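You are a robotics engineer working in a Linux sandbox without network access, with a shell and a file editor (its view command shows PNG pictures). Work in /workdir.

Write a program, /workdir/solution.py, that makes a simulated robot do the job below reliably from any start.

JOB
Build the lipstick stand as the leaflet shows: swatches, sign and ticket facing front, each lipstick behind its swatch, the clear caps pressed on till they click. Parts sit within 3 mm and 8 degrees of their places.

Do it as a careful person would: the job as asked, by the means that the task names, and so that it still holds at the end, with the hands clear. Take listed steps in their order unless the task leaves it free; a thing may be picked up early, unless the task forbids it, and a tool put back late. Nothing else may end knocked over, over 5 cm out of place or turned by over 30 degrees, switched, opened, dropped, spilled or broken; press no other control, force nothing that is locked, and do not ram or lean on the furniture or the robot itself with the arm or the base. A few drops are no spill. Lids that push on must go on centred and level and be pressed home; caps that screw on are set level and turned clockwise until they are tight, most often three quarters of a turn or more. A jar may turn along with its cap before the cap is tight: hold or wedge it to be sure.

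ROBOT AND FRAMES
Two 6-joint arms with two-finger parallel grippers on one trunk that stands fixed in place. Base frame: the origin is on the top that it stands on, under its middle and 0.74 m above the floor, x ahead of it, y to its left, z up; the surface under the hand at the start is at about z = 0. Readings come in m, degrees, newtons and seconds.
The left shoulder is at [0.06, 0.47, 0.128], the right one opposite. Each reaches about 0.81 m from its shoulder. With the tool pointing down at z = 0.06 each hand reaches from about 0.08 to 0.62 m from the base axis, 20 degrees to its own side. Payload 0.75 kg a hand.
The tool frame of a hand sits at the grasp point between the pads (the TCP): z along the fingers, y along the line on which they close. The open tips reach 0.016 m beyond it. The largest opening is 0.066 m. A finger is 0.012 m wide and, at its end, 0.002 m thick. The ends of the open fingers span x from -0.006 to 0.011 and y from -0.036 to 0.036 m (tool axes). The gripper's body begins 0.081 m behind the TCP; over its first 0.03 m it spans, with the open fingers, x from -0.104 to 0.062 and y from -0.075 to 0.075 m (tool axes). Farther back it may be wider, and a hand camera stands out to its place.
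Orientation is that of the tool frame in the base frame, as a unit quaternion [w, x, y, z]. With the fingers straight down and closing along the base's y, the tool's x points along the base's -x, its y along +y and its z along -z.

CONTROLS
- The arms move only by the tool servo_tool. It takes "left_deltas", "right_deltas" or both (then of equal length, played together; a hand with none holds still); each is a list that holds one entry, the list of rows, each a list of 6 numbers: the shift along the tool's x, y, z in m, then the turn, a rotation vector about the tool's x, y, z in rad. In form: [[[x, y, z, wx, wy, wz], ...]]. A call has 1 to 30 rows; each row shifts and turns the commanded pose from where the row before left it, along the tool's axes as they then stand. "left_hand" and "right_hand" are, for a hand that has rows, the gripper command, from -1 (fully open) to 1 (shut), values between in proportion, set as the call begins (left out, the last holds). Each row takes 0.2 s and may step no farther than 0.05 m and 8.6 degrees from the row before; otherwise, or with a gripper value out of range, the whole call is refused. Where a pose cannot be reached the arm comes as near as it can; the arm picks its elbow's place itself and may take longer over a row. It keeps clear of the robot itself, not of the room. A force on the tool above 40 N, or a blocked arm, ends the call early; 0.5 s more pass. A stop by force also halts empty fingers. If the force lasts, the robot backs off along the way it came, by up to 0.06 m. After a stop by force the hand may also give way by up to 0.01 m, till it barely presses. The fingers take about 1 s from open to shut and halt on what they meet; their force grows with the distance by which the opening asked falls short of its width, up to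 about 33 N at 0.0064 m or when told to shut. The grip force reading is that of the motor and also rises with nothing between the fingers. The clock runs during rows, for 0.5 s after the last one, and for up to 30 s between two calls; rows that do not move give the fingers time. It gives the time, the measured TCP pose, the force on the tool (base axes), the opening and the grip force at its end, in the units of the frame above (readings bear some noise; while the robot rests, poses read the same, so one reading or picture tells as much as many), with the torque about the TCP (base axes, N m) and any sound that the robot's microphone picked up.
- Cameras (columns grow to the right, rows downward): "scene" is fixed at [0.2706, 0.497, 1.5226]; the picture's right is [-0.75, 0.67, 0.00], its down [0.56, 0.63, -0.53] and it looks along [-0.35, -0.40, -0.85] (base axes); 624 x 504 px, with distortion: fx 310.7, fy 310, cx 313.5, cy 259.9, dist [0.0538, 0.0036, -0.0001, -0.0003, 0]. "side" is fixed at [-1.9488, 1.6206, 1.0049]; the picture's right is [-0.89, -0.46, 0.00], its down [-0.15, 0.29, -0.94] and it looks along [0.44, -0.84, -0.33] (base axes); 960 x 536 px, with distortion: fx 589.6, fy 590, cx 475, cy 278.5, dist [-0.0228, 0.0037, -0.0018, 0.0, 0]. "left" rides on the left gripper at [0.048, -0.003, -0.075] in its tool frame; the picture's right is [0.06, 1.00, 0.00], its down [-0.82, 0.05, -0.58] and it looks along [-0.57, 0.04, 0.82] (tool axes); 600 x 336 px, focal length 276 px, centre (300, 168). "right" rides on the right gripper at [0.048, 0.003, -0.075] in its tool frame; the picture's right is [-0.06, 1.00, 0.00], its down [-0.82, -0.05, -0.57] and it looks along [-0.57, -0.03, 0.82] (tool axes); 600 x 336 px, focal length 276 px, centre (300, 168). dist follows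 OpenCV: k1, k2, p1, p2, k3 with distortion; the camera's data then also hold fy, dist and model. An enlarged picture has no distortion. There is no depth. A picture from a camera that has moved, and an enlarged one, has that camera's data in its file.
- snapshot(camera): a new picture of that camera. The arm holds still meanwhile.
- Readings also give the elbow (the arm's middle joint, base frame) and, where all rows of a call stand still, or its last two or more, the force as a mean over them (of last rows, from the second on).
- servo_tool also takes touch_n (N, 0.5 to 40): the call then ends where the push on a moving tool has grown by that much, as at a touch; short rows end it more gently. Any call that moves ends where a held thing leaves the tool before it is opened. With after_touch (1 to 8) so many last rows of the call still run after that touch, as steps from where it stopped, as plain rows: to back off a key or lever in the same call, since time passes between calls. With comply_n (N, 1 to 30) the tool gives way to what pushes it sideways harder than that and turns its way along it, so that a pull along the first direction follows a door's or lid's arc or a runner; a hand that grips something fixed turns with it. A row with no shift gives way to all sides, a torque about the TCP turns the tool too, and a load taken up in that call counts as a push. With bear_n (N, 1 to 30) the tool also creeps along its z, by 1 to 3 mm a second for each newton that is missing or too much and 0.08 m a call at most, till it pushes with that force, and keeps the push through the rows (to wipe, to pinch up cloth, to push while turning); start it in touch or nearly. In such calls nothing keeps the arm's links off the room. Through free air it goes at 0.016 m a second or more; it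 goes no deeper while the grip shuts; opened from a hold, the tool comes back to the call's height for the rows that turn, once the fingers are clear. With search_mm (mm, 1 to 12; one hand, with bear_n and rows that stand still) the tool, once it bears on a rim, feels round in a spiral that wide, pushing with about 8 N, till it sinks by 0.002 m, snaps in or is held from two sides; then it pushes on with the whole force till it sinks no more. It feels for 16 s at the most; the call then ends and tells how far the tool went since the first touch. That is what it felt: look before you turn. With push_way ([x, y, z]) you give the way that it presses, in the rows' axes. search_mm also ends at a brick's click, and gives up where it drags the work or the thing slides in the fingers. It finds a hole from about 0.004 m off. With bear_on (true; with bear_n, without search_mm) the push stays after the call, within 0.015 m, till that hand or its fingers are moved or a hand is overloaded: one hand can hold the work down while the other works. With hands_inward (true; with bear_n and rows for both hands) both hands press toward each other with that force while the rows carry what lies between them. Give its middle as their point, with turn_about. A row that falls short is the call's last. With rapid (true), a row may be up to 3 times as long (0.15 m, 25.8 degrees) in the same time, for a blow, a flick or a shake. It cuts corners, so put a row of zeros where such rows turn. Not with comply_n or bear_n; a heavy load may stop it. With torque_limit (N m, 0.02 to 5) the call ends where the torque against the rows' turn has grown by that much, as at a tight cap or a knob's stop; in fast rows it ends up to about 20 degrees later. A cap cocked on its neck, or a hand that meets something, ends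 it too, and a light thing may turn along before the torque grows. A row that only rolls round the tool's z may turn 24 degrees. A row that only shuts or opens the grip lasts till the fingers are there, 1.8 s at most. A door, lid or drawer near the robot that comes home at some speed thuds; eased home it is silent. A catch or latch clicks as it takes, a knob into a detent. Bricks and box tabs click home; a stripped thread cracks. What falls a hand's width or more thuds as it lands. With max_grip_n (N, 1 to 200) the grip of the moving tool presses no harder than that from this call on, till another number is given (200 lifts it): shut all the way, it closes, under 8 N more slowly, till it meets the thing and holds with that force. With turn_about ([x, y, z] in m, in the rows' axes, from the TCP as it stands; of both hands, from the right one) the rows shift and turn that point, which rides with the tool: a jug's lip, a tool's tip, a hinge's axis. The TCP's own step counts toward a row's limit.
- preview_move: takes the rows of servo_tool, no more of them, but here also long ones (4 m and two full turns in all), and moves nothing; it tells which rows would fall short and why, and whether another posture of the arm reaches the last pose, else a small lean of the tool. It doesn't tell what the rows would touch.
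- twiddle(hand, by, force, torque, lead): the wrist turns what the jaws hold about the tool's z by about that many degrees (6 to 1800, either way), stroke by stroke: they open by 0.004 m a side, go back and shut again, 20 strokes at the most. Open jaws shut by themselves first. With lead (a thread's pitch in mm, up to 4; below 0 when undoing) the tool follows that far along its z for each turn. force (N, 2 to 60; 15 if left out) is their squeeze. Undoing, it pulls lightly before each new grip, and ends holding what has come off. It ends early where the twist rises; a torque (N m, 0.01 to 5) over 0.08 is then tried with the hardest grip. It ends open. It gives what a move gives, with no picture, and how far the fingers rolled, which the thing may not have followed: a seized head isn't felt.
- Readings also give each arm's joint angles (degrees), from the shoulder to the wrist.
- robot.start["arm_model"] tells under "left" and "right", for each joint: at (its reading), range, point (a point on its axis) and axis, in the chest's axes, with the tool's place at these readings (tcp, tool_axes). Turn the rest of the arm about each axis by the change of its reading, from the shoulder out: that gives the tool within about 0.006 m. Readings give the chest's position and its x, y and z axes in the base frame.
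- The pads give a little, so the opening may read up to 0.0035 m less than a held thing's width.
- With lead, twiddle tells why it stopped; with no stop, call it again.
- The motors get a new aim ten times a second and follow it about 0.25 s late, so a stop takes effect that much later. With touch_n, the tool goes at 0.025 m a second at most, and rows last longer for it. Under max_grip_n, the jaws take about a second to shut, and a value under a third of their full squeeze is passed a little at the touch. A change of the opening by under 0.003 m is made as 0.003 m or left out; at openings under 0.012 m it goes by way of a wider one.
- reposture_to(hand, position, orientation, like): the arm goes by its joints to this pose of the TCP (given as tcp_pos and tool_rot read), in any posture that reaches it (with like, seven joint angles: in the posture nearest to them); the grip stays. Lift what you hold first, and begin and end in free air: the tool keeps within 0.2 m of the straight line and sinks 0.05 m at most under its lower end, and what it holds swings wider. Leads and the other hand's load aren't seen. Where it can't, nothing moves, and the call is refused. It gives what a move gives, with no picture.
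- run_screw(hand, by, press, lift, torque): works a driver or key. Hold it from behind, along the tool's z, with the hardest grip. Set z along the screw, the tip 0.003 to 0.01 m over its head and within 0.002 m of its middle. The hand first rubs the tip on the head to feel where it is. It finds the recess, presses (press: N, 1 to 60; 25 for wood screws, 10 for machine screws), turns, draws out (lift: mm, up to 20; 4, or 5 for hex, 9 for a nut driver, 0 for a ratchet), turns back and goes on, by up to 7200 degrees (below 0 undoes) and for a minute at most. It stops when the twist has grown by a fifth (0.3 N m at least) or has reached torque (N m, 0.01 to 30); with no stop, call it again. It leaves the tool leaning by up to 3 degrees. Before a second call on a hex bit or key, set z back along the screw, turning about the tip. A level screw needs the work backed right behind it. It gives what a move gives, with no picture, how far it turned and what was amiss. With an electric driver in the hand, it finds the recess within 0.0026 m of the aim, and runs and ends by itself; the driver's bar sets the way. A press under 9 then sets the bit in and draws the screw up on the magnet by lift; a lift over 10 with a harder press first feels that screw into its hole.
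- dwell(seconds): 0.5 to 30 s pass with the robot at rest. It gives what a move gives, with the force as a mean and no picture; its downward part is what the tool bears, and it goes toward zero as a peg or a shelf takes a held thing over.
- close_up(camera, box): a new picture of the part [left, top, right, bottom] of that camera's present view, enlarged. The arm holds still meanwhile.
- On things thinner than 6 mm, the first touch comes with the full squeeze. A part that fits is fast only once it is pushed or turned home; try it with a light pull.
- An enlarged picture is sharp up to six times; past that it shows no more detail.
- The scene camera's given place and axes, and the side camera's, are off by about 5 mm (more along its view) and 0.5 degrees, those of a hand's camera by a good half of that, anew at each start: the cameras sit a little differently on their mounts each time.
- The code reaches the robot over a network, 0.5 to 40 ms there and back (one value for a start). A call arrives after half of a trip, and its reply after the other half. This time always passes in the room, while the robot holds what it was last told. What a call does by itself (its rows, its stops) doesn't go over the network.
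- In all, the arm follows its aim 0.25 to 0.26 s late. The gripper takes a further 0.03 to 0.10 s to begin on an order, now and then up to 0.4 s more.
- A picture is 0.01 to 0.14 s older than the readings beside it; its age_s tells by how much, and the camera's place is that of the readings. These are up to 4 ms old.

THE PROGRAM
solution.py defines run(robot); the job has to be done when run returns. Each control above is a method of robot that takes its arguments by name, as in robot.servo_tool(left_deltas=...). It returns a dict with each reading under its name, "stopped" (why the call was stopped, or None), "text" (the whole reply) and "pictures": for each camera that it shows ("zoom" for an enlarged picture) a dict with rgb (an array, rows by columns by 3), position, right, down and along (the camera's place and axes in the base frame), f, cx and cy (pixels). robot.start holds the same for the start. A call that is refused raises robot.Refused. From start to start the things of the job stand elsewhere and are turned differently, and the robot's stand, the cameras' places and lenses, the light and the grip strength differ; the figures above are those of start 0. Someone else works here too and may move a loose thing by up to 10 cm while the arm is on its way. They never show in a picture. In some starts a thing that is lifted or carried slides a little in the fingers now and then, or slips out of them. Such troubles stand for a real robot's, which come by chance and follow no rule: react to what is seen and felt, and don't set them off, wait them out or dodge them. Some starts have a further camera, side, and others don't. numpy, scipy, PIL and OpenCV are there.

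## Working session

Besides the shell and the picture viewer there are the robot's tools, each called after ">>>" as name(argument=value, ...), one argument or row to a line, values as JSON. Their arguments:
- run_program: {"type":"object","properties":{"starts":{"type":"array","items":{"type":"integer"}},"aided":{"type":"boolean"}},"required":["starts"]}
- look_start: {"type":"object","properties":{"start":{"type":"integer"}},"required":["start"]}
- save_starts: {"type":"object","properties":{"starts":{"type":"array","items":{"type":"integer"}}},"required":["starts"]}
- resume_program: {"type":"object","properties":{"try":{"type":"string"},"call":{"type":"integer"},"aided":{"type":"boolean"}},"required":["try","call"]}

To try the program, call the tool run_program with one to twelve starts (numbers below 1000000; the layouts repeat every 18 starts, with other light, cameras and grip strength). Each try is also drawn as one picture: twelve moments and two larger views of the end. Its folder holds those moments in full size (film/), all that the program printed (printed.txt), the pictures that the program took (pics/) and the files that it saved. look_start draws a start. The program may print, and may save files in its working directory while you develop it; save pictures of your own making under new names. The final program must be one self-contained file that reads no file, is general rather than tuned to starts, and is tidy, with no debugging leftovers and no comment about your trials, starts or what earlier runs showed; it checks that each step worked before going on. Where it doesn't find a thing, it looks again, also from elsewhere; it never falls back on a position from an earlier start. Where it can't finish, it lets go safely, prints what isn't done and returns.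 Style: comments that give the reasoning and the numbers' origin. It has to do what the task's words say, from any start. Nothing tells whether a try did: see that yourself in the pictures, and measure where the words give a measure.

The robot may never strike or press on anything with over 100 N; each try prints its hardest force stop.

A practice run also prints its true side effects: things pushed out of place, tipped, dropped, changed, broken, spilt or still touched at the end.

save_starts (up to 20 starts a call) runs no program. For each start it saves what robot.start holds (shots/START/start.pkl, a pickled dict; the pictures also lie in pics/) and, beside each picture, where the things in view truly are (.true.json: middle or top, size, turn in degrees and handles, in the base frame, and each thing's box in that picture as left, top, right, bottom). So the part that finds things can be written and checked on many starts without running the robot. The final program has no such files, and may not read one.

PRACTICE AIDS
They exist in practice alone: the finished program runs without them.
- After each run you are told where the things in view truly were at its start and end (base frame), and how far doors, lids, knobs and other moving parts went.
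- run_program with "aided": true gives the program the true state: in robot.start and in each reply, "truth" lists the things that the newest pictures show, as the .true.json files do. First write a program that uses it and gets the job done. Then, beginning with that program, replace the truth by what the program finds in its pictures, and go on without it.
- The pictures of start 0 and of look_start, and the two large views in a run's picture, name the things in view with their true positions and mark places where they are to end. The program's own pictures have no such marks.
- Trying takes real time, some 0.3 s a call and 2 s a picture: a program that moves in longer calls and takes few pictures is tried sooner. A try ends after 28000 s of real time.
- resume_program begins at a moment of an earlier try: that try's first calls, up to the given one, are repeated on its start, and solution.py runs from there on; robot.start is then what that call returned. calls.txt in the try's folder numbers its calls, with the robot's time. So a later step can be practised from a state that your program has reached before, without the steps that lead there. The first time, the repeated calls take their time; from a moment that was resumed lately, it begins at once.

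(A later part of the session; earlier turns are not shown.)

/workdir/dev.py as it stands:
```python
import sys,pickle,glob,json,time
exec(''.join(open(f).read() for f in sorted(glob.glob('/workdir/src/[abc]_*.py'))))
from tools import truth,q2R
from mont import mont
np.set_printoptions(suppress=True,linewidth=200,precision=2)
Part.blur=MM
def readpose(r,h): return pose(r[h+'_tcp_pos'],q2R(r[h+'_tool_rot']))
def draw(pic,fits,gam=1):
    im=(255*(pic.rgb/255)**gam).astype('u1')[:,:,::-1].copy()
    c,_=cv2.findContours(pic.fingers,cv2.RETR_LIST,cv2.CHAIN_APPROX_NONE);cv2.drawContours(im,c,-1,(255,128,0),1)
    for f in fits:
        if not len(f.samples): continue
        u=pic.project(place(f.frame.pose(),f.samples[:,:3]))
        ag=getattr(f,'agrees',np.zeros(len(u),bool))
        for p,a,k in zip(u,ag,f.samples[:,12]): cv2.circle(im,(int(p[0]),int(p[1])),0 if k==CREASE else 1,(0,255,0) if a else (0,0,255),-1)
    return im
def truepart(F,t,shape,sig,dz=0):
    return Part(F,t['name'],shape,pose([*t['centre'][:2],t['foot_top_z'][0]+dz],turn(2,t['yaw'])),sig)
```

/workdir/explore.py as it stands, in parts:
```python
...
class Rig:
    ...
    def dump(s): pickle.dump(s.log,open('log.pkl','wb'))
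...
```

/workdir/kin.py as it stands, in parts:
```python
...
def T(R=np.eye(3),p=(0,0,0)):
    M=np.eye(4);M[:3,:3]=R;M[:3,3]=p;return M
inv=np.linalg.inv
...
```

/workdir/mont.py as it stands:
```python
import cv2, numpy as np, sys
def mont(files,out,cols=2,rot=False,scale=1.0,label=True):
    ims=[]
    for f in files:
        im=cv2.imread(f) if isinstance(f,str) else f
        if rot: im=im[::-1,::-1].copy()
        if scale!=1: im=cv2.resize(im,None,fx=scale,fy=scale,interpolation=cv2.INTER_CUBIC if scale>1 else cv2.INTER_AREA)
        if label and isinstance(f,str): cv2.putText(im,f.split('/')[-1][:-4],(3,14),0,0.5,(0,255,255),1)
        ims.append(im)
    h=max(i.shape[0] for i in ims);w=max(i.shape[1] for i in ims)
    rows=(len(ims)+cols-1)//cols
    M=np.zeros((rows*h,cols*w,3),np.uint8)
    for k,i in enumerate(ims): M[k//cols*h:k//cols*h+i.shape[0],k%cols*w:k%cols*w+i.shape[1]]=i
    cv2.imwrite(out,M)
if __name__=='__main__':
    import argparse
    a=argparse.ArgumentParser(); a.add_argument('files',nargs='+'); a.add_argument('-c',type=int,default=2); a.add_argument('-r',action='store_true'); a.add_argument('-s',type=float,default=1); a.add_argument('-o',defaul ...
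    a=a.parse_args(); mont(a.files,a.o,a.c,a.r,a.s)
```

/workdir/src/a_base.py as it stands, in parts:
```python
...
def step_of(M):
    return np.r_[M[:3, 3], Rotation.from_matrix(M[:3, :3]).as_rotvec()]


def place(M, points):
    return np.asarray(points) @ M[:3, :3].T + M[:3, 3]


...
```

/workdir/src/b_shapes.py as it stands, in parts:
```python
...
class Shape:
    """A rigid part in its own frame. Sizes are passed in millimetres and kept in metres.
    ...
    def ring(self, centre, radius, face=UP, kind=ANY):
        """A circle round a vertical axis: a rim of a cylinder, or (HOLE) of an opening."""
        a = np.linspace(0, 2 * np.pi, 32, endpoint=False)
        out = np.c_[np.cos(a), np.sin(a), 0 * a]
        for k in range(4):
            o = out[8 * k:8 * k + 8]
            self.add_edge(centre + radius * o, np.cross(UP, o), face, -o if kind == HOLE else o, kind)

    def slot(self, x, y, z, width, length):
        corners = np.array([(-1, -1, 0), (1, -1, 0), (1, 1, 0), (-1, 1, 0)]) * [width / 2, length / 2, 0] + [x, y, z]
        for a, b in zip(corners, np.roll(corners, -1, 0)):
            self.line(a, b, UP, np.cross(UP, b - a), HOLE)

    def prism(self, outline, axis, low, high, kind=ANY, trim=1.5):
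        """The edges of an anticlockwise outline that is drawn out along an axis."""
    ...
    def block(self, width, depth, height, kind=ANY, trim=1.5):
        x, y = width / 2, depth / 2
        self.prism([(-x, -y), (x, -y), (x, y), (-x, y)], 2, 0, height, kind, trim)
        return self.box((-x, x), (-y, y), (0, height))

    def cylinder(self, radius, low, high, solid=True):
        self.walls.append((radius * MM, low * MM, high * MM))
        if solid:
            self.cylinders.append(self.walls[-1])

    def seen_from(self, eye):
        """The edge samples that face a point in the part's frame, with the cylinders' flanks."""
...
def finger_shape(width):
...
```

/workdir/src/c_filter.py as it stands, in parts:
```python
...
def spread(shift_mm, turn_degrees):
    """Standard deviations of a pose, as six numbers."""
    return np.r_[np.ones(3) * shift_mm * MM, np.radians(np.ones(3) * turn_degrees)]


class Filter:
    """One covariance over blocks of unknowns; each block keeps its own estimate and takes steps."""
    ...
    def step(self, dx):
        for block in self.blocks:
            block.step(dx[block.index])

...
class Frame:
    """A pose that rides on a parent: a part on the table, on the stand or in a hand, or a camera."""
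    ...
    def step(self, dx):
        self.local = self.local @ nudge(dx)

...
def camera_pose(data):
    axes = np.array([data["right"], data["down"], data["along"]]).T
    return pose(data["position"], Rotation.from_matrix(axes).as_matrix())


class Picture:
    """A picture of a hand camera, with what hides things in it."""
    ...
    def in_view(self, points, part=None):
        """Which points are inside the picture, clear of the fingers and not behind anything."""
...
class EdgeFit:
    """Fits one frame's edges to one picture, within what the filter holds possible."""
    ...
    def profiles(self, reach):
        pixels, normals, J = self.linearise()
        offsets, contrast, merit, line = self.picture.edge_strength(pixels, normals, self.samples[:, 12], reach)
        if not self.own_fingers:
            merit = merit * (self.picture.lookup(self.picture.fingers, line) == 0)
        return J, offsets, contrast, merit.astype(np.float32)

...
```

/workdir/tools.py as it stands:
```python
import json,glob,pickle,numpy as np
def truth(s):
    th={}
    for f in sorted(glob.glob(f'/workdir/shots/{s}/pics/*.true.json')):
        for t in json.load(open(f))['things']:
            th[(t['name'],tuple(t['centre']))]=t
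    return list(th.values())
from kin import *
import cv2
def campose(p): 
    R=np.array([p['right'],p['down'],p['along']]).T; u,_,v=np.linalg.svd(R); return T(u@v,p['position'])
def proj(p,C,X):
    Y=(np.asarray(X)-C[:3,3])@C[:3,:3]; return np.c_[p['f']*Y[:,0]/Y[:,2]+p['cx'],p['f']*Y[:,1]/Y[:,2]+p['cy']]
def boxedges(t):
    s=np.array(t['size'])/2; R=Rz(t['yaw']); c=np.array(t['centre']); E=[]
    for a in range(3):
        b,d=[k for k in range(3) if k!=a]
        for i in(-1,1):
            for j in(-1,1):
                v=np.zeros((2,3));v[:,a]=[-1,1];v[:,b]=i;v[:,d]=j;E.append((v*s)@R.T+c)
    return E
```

View /workdir/tmp/m.png

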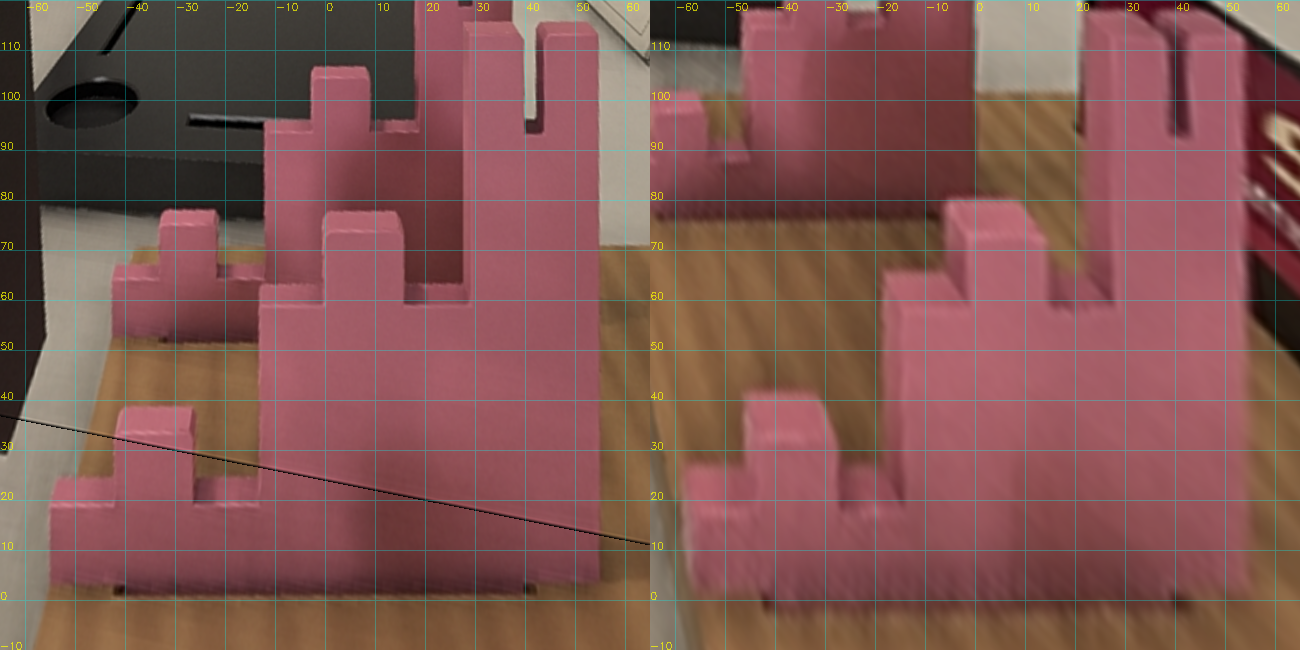

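```bash
cd /workdir; cat > an6.py <<'EOF'
from dev import *
import scipy.linalg as sl
G=dict(pl_bot=2,pl_w=220,pl_d=170,sl_x=85,sl_y=24,sl_w=7.2,sl_l=81.2,tk_y=-68,tk_w=4,tk_l=71,cup_x=75,cup_y=-60,cup_r=19.5,
 bar_l=200,bar_w=38,bar_h=16,hole_x=42,hole_y=0,hole_r=12,bs_x=85,bs_w=9,bs_l=19,
 s1=16,p1=30.5,s2=56,p2=70.5,nb=90,top=110,f=-55,a0=-42,a1=-26,e=-13,b0=0,b1=16,po=29,n0=39,n1=43,bk=55,th=3,
 l_r=10.5,l_h=30,l_r2=8.3,l_h2=48,l_r3=6.2,c_r=10.5,c_ri=8.5,c_h=43,c_hi=41,u_r=18,u_ri=15,u_h=42,sg_l=200,sg_h=85,sg_t=3,t_l=70,t_h=40,t_t=3,
 r_x0=-100,r_x1=100,r_y0=-60,r_y1=125,r_h=16,
 Ax=8.3,Az=15.6,Bx=-1.7,Bz=16.1,At=1.6,Nx=15.1,Ny=9.8,Fx=-17.7,Fy=4.,Ay=0)
FIXED={'Az','Ax','sg_t'}
def shapes(g):
    g=type('g',(),g);S={}
    s=S['plinth']=Shape();x,y=g.pl_w/2,g.pl_d/2;s.prism([(-x,-y),(x,-y),(x,y),(-x,y)],2,g.pl_bot,22,DARK,6);s.box((-110,110),(-85,85),(2,22))
    for k in(-1,1): s.slot(k*g.sl_x,g.sl_y,22,g.sl_w,g.sl_l);s.ring((k*g.cup_x,g.cup_y,22),g.cup_r,kind=HOLE)
    s.slot(0,g.tk_y,22,g.tk_l,g.tk_w)
    s=S['bar']=Shape().block(g.bar_l,g.bar_w,g.bar_h,trim=4);s.boxes=[];s.box((-99.5,99.5),(-18.5,18.5),(0,15.5))
    for k in(-1,0,1): s.ring((k*g.hole_x,g.hole_y,g.bar_h),g.hole_r,kind=HOLE)
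    for k in(-1,1): s.slot(k*g.bs_x,0,g.bar_h,g.bs_w,g.bs_l)
    s=S['panel']=Shape();s.prism([(g.f,0),(g.bk,0),(g.bk,g.top),(g.n1,g.top),(g.n1,g.nb),(g.n0,g.nb),(g.n0,g.top),(g.po,g.top),(g.po,g.s2),(g.b1,g.s2),(g.b1,g.p2),(g.b0,g.p2),(g.b0,g.s2),(g.e,g.s2),(g.e,g.s1),(g.a1,g.s1),(g.a1,g.p1),(g.a0,g.p1),(g.a0,g.s1),(g.f,g.s1)],0,-g.th,g.th)
    for ys,zs in(((-54.5,54.5),(0.5,15.5)),((-41.5,-26.5),(15,30)),((-12.5,54.5),(15,55.5)),((.5,15.5),(55,70)),((29.5,54.5),(55,109))): s.box((-2.7,2.7),ys,zs)
    s=S['lipstick']=Shape();s.cylinder(g.l_r,0,g.l_h);s.cylinder(g.l_r2,g.l_h,g.l_h2);s.cylinder(g.l_r3,g.l_h2,58);s.ring((0,0,0),g.l_r,-UP);s.ring((0,0,g.l_h),g.l_r);s.ring((0,0,g.l_h2),g.l_r2)
    s=S['cap']=Shape();s.cylinder(g.c_r,0,g.c_h,False);s.cylinder(g.c_ri,0,g.c_hi,False);s.ring((0,0,0),g.c_r,-UP);s.ring((0,0,g.c_h),g.c_r);s.ring((0,0,g.c_hi),g.c_ri);s.ring((0,0,0),g.c_ri);s.box((0,.1),(0,.1),(0,.1))
    s=S['cup']=Shape();s.cylinder(g.u_r,0,g.u_h);s.ring((0,0,0),g.u_r,-UP);s.ring((0,0,g.u_h),g.u_r);s.ring((0,0,g.u_h),g.u_ri,kind=HOLE)
    S['sign']=Shape().block(g.sg_l,g.sg_t,g.sg_h,trim=6);S['ticket']=Shape().block(g.t_l,g.t_t,g.t_h)
    s=S['rack']=Shape();s.prism([(g.r_x0,g.r_y0),(g.r_x1,g.r_y0),(g.r_x1,g.r_y1),(g.r_x0,g.r_y1)],2,0,g.r_h,ANY,5);s.box((g.r_x0+1,g.r_x1-1),(g.r_y0+1,g.r_y1-1),(0,15.5))
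    return S
def fingers(g,w):
    global FINGER_EDGES
    import dev
    g=type('g',(),g)
    dev.FINGER_EDGES=(((g.Ax,g.At,g.Az),(g.Nx,g.Ny,-12.4),(1,0,1)),((g.Ax,g.Ay,g.Az),(g.Bx,g.Ay,g.Bz),(0,-1,0)),((g.Bx,g.Ay,g.Bz),(g.Fx,g.Fy,-33.9),(0,-1,0)))
    return finger_shape(w)
for k in G: G[k]+=.0137*(1+hash(len(k))%3)*(k not in FIXED)*np.random.default_rng(sum(map(ord,k))).uniform(.5,1.5)
res=pickle.load(open('tmp/an4.pkl','rb'));S=shapes(G);keys=[k for k in G if k not in FIXED]
F=Filter();views=[];allparts={};stops=[];prior=[]
def reg(fr,sig): prior.append((fr,fr.local.copy(),sig));return fr
for s in res:
    st=pickle.load(open(f'shots/{s}/start.pkl','rb'));parts=[]
    TT=truth(s)
    if s==0: TT+=[dict(name='price ticket',centre=[.286,.34,0],foot_top_z=[.008],yaw=-90),dict(name='lipstick cap',centre=[.207,-.125,0],foot_top_z=[0],yaw=-90),dict(name='rack',centre=[.291,.28,0],foot_top_z=[0],yaw=-90)]
    for t in TT:
        kind=t['name'].split()[-1]
        if kind not in S: continue
        sig=spread([.4,.4,.05],[.02,.02,.4]) if kind not in('panel','sign','ticket') else spread([.4,.4,.4],[2 if kind=='sign' else .5,1 if kind=='panel' else .1,.4])
        if kind=='rack': sig=sig*.01
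        p=truepart(F,t,S[kind],sig,.014 if kind=='panel' else 0);p.kind=kind;parts.append(reg(p,sig))
    mount={h:inv(readpose(st,h))@camera_pose(st['pictures'][h]) for h in HANDS}
    mts={h:reg(Frame(F,mount[h],spread(3,.3)),spread(3,.3)) for h in HANDS}
    last=None
    for o in res[s]:
        h=o['h']
        if last is None or last.h!=h or norm(last.q-o['q'])>.5:
            last=reg(Frame(F,o['cam'],spread(1.5,.4)),spread(6,2));last.h=h;last.q=o['q'];last.s=s;last.o=o;last.mt=mts[h];stops.append(last)
        views.append((o,last,parts,mts[h]))
    allparts[s]=parts
class Cam:
    def __init__(c,stop,mt,w,fing): c.stop=stop;c.local=mt.local;c.parent=type('t',(),dict(width=w));c.mt=mt;c.fing=fing
    def pose(c): return c.mt.pose() if c.fing else c.stop.pose()
    def motion(c): return c.mt.motion() if c.fing else c.stop.motion()
world=Frame(F,np.eye(4),spread(1e-6,1e-6));reg(world,spread(1e-3,1e-3))
n=len(F.P);m=len(keys);G0=dict(G)
for it,reach in enumerate((6,5,4,3,3,2,2,2)):
    S=shapes(G);dS=[shapes({**G,k:G[k]+1e-4}) for k in keys[:-8]]
    for s in allparts:
        for p in allparts[s]: p.shape=S[p.kind]
    H=np.zeros((n+m,n+m));b=np.zeros(n+m);ims=[];stat={}
    for o,stop,parts,mt in views:
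        e=o['e'];w=e['r'][o['h']+'_width'];fing=e['name']=='fing'
        if w<.01: continue
        fits=[]
        for fing in ((True,) if fing else (True,False) if e['pic']['f']<300 else (False,)):
          pic=Picture(e['pic'],Cam(stop,mt,w,fing),[] if fing else parts)
          for p in ([world] if fing else parts):
            sh=fingers(G,w) if fing else p.shape;M=p.pose();eye=place(inv(M),pic.camera.pose()[:3,3])
            f=EdgeFit.__new__(EdgeFit);f.picture=pic;f.frame=p;f.own_fingers=fing;f.L=np.eye(6)
            sm=sh.edges if fing else sh.seen_from(eye);vis=np.ones(len(sm),bool) if fing else pic.in_view(place(M,sm[:,:3]),p)
            if vis.sum()<10: continue
            f.samples=sm[vis];J,off,con,mer=f.profiles(int(reach*max(1,pic.f/500)**.5)+1)
            rr=reach*max(1,pic.f/500)**.5
            k=np.clip((mer*np.exp(-.5*(off/rr*1.5)**2)).argmax(1),1,len(off)-2);i=np.arange(len(k));a_,b_,c_=con[i,k-1],con[i,k],con[i,k+1]
            d=off[k]+.25*np.clip((a_-c_)/np.minimum(a_-2*b_+c_,-1e-6),-2,2);mer=mer[i,k];num=f.samples[:,13].astype(int);cre=f.samples[:,12]==CREASE
            sh_=(.15+.08*MM*f.scale)*np.where(cre,2,1);wd=sh_+.25*reach*(reach>2)+.15
            wt=mer*(mer>.15)/(.09+np.bincount(num)[num]*sh_**2)/(1+(d/(1.5*wd))**2)**2*(.1 if fing and e['name']!='fing' else 1)
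            f.agrees=(abs(d)<2*wd)&(mer>.2);fits.append(f) if not fing else 0
            A=np.zeros((len(d),m))
            for j,key in enumerate(keys):
                if fing!=(j>=m-8): continue
                s2=fingers({**G,key:G[key]+1e-4},w).edges if fing else dS[j][p.kind]
                if not fing:
                    if s2.walls==sh.walls and s2.edges.shape==sh.edges.shape and (s2.edges==sh.edges).all(): continue
                    s2=s2.seen_from(eye)
                if s2.shape==sm.shape: A[:,j]=(J[:,:3]*((s2[vis,:3]-sm[vis,:3])@M[:3,:3].T)).sum(1)/1e-4
            W=p.motion()-pic.camera.motion();c=np.flatnonzero(abs(W).sum(0));A=np.c_[J@W[:,c],A];c=np.r_[c,n+np.arange(m)]
            H[np.ix_(c,c)]+=A.T@(A*wt[:,None]);b[c]+=A.T@(wt*d)
            if not fing: stat.setdefault(p.kind,[]).append((f.agrees[~cre].mean(),np.median(abs(d/f.scale*1000)[f.agrees]) if f.agrees.any() else 0))
        ims.append(draw(pic,fits,.7))
    for fr,M0,sig in prior: H[fr.index,fr.index]+=np.diag(1/sig**2);b[fr.index]-=step_of(inv(M0)@fr.local)/sig**2
    for j,k in enumerate(keys):
        sg=.15 if k in('pl_w','pl_d','bar_l','sg_l','sg_h','t_h','top') else 30 if k.startswith('r_') else 2
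        H[n+j,n+j]+=1/sg**2;b[n+j]-=(G[k]-G0[k])/sg**2
    C=inv(H);x=C@b;F.step(x[:n])
    for j,k in enumerate(keys): G[k]+=x[n+j]
print({k:np.mean(v,0).round(2).tolist() for k,v in stat.items()})
print(' '.join(f'{k}={G[k]:.2f}({np.sqrt(C[n+j,n+j]):.2f})' for j,k in enumerate(keys)))
for fr,M0,sig in prior:
    if not hasattr(fr,'q') and (not hasattr(fr,'kind') or fr.kind in('panel','sign','ticket')): print(getattr(fr,'name','mount'),step_of(inv(M0)@fr.local)*([1000]*3+[57.3]*3))
pickle.dump([dict(s=t.s,h=t.h,q=t.q,e=t.o['e'],cam=t.local,mount=t.mt.local,C=C[t.index,t.index]) for t in stops],open('tmp/an6.pkl','wb'))
pickle.dump(ims,open('tmp/ims.pkl','wb'))
mont([ims[i] for i in (62,70,74,87,108,117)],'tmp/m.png',2,True)
EOF
time python3 an6.py
```

```text
{'plinth': [0.86, 0.22], 'panel': [0.82, 0.25], 'bar': [0.69, 0.27], 'sign': [0.69, 0.37], 'lipstick': [0.84, 0.31], 'cap': [0.69, 0.25], 'rack': [0.28, 0.4], 'cup': [0.71, 0.33], 'ticket': [0.72, 0.34]}
pl_bot=2.42(0.09) pl_w=219.58(0.07) pl_d=169.80(0.06) sl_x=84.92(0.03) sl_y=24.67(0.03) sl_w=6.81(0.03) sl_l=81.10(0.05) tk_y=-66.20(0.04) tk_w=4.45(0.04) tk_l=71.52(0.06) cup_x=74.82(0.03) cup_y=-58.40(0.03) cup_r=18.81(0.01) bar_l=199.91(0.09) bar_w=38.16(0.04) bar_h=15.15(0.04) hole_x=45.19(0.07) hole_y=-0.25(0.03) hole_r=10.82(0.03) bs_x=84.86(0.04) bs_w=7.70(0.05) bs_l=17.98(0.05) s1=16.84(0.06) p1=31.76(0.07) s2=56.97(0.06) p2=71.84(0.06) nb=91.27(0.10) top=110.97(0.07) f=-54.88(0.22) a0=-42.08(0.22) a1=-26.67(0.22) e=-13.30(0.23) b0=-0.31(0.23) b1=15.25(0.23) po=28.72(0.23) n0=39.35(0.23) n1=43.77(0.24) bk=54.50(0.23) th=3.01(0.01) l_r=9.90(0.01) l_h=31.84(0.06) l_r2=7.98(0.01) l_h2=47.66(0.05) l_r3=5.95(0.02) c_r=10.44(0.02) c_ri=10.45(0.02) c_h=41.79(0.10) c_hi=41.78(0.10) u_r=17.52(0.03) u_ri=14.62(0.02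) u_h=42.36(0.07) sg_l=199.92(0.14) sg_h=84.85(0.13) t_l=69.96(0.10) t_h=40.09(0.13) t_t=3.07(0.08) r_x0=-103.84(1.28) r_x1=98.85(0.27) r_y0=-54.91(0.18) r_y1=125.03(30.00) r_h=12.72(0.60) Bx=-1.53(0.20) Bz=15.68(0.20) At=1.97(0.55) Nx=13.97(0.31) Ny=13.87(0.55) Fx=-19.54(0.39) Fy=4.98(0.14) Ay=0.00(0.05)
stepped side panel [ 0.08  0.11 -0.45  0.12  0.25 -0.01]
stepped side panel [ 0.07  0.08 -0.49  0.13  0.23  0.01]
header sign [-0.08  0.11 -1.28 -1.27 -0.03  0.29]
price ticket [ 0.    0.09  0.58  0.42  0.04 -0.12]
mount [-1.42 -0.53 -5.17  0.19  0.18  0.1 ]
mount [ 0.21 -1.57  6.77 -0.14 -0.32  0.13]
stepped side panel [ 0.03 -0.1  -0.53  0.03  0.02 -0.11]
stepped side panel [ 0.09 -0.17 -0.37  0.14  0.17  0.01]
header sign [-0.09  0.16  0.2  -0.46 -0.04 -0.27]
price ticket [-0.15  0.56  0.03  1.   -0.06 -0.28]
mount [ 0.48  1.04 -3.37 -0.11  0.36  0.13]
mount [-0.04 -2.49 -0.96  0.03  0.18 -0.07]
mount [-0.  0.  0.  0.  0.  0.]
real	1m16.816s
user	2m24.335s
sys	0m0.554s
```

View /workdir/tmp/m.png

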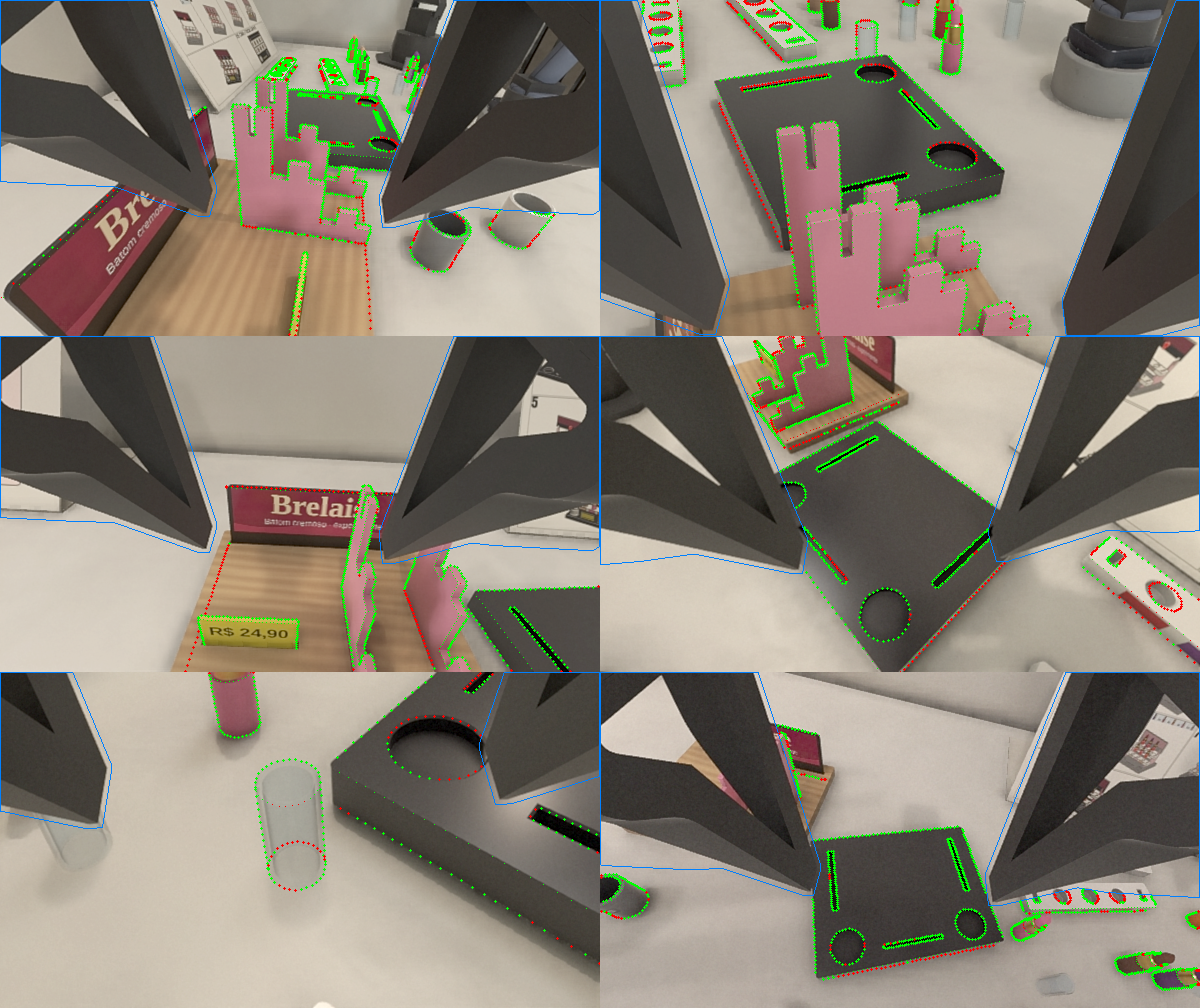

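```bash
cd /workdir && ls -la . src tmp runs | head -100
```

```text
.:
total 108
drwxr-xr-x  8 agent agent 4096 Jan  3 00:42 .
drwxr-xr-x 22 root  root  4096 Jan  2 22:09 ..
-rw-r--r--  1 agent agent 1775 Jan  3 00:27 an1.py
-rw-r--r--  1 agent agent 1201 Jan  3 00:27 an2.py
-rw-r--r--  1 agent agent 2586 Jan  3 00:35 an3.py
-rw-r--r--  1 agent agent 1875 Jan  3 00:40 an4.py
-rw-r--r--  1 agent agent 1121 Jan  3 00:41 an5.py
-rw-r--r--  1 agent agent 8206 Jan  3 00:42 an6.py
-rw-r--r--  1 agent agent  977 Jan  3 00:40 dev.py
-rw-r--r--  1 agent agent 2468 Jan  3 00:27 efit.py
-rw-r--r--  1 agent agent 1565 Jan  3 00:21 explore.py
-rw-r--r--  1 agent agent 1384 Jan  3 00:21 kin.py
-rw-r--r--  1 agent agent 1056 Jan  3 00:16 mont.py
drwxr-xr-x  2 agent agent 4096 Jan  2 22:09 pics
drwxr-xr-x  8 agent agent 4096 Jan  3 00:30 runs
drwxr-xr-x 20 agent agent 4096 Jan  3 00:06 shots
-rw-r--r--  1 agent agent 5322 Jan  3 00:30 solution.py
drwxr-xr-x  2 agent agent 4096 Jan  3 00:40 src
drwxr-xr-x  3 agent agent 4096 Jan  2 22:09 start0
-rw-r--r--  1 agent agent 1034 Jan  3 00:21 t1.py
-rw-r--r--  1 agent agent 2373 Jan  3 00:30 t2.py
drwxr-xr-x  2 agent agent 4096 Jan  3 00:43 tmp
-rw-r--r--  1 agent agent  847 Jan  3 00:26 tools.py

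runs:
total 32
drwxr-xr-x 8 agent agent 4096 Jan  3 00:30 .
drwxr-xr-x 8 agent agent 4096 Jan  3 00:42 ..
drwxr-xr-x 3 agent agent 4096 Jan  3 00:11 002_start1
drwxr-xr-x 4 agent agent 4096 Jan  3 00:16 003_start0
drwxr-xr-x 4 agent agent 4096 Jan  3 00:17 004_start0
drwxr-xr-x 4 agent agent 4096 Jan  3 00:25 005_start0
drwxr-xr-x 4 agent agent 4096 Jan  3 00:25 005_start1
drwxr-xr-x 4 agent agent 4096 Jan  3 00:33 006_start0

src:
total 44
drwxr-xr-x 2 agent agent  4096 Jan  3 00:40 .
drwxr-xr-x 8 agent agent  4096 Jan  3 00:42 ..
-rw-r--r-- 1 agent agent  4710 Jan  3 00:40 a_base.py
-rw-r--r-- 1 agent agent  8345 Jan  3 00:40 b_shapes.py
-rw-r--r-- 1 agent agent 13876 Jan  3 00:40 c_filter.py

tmp:
total 388560
drwxr-xr-x 2 agent agent     4096 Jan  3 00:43 .
drwxr-xr-x 8 agent agent     4096 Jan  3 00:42 ..
-rw-r--r-- 1 agent agent 59367447 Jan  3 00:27 an1.pkl
-rw-r--r-- 1 agent agent 60602757 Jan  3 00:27 an2.pkl
-rw-r--r-- 1 agent agent 97526780 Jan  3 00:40 an4.pkl
-rw-r--r-- 1 agent agent 71430809 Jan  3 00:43 an6.pkl
-rw-r--r-- 1 agent agent     3277 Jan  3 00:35 fing.pkl
-rw-r--r-- 1 agent agent 94356410 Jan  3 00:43 ims.pkl
-rw-r--r-- 1 agent agent  1609019 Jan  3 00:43 m.png
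-rw-r--r-- 1 agent agent  4155120 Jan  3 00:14 m1.png
-rw-r--r-- 1 agent agent  1146438 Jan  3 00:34 m2.png
-rw-r--r-- 1 agent agent  3080520 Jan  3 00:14 m3.png
-rw-r--r-- 1 agent agent  4560128 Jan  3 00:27 rect.npy
```

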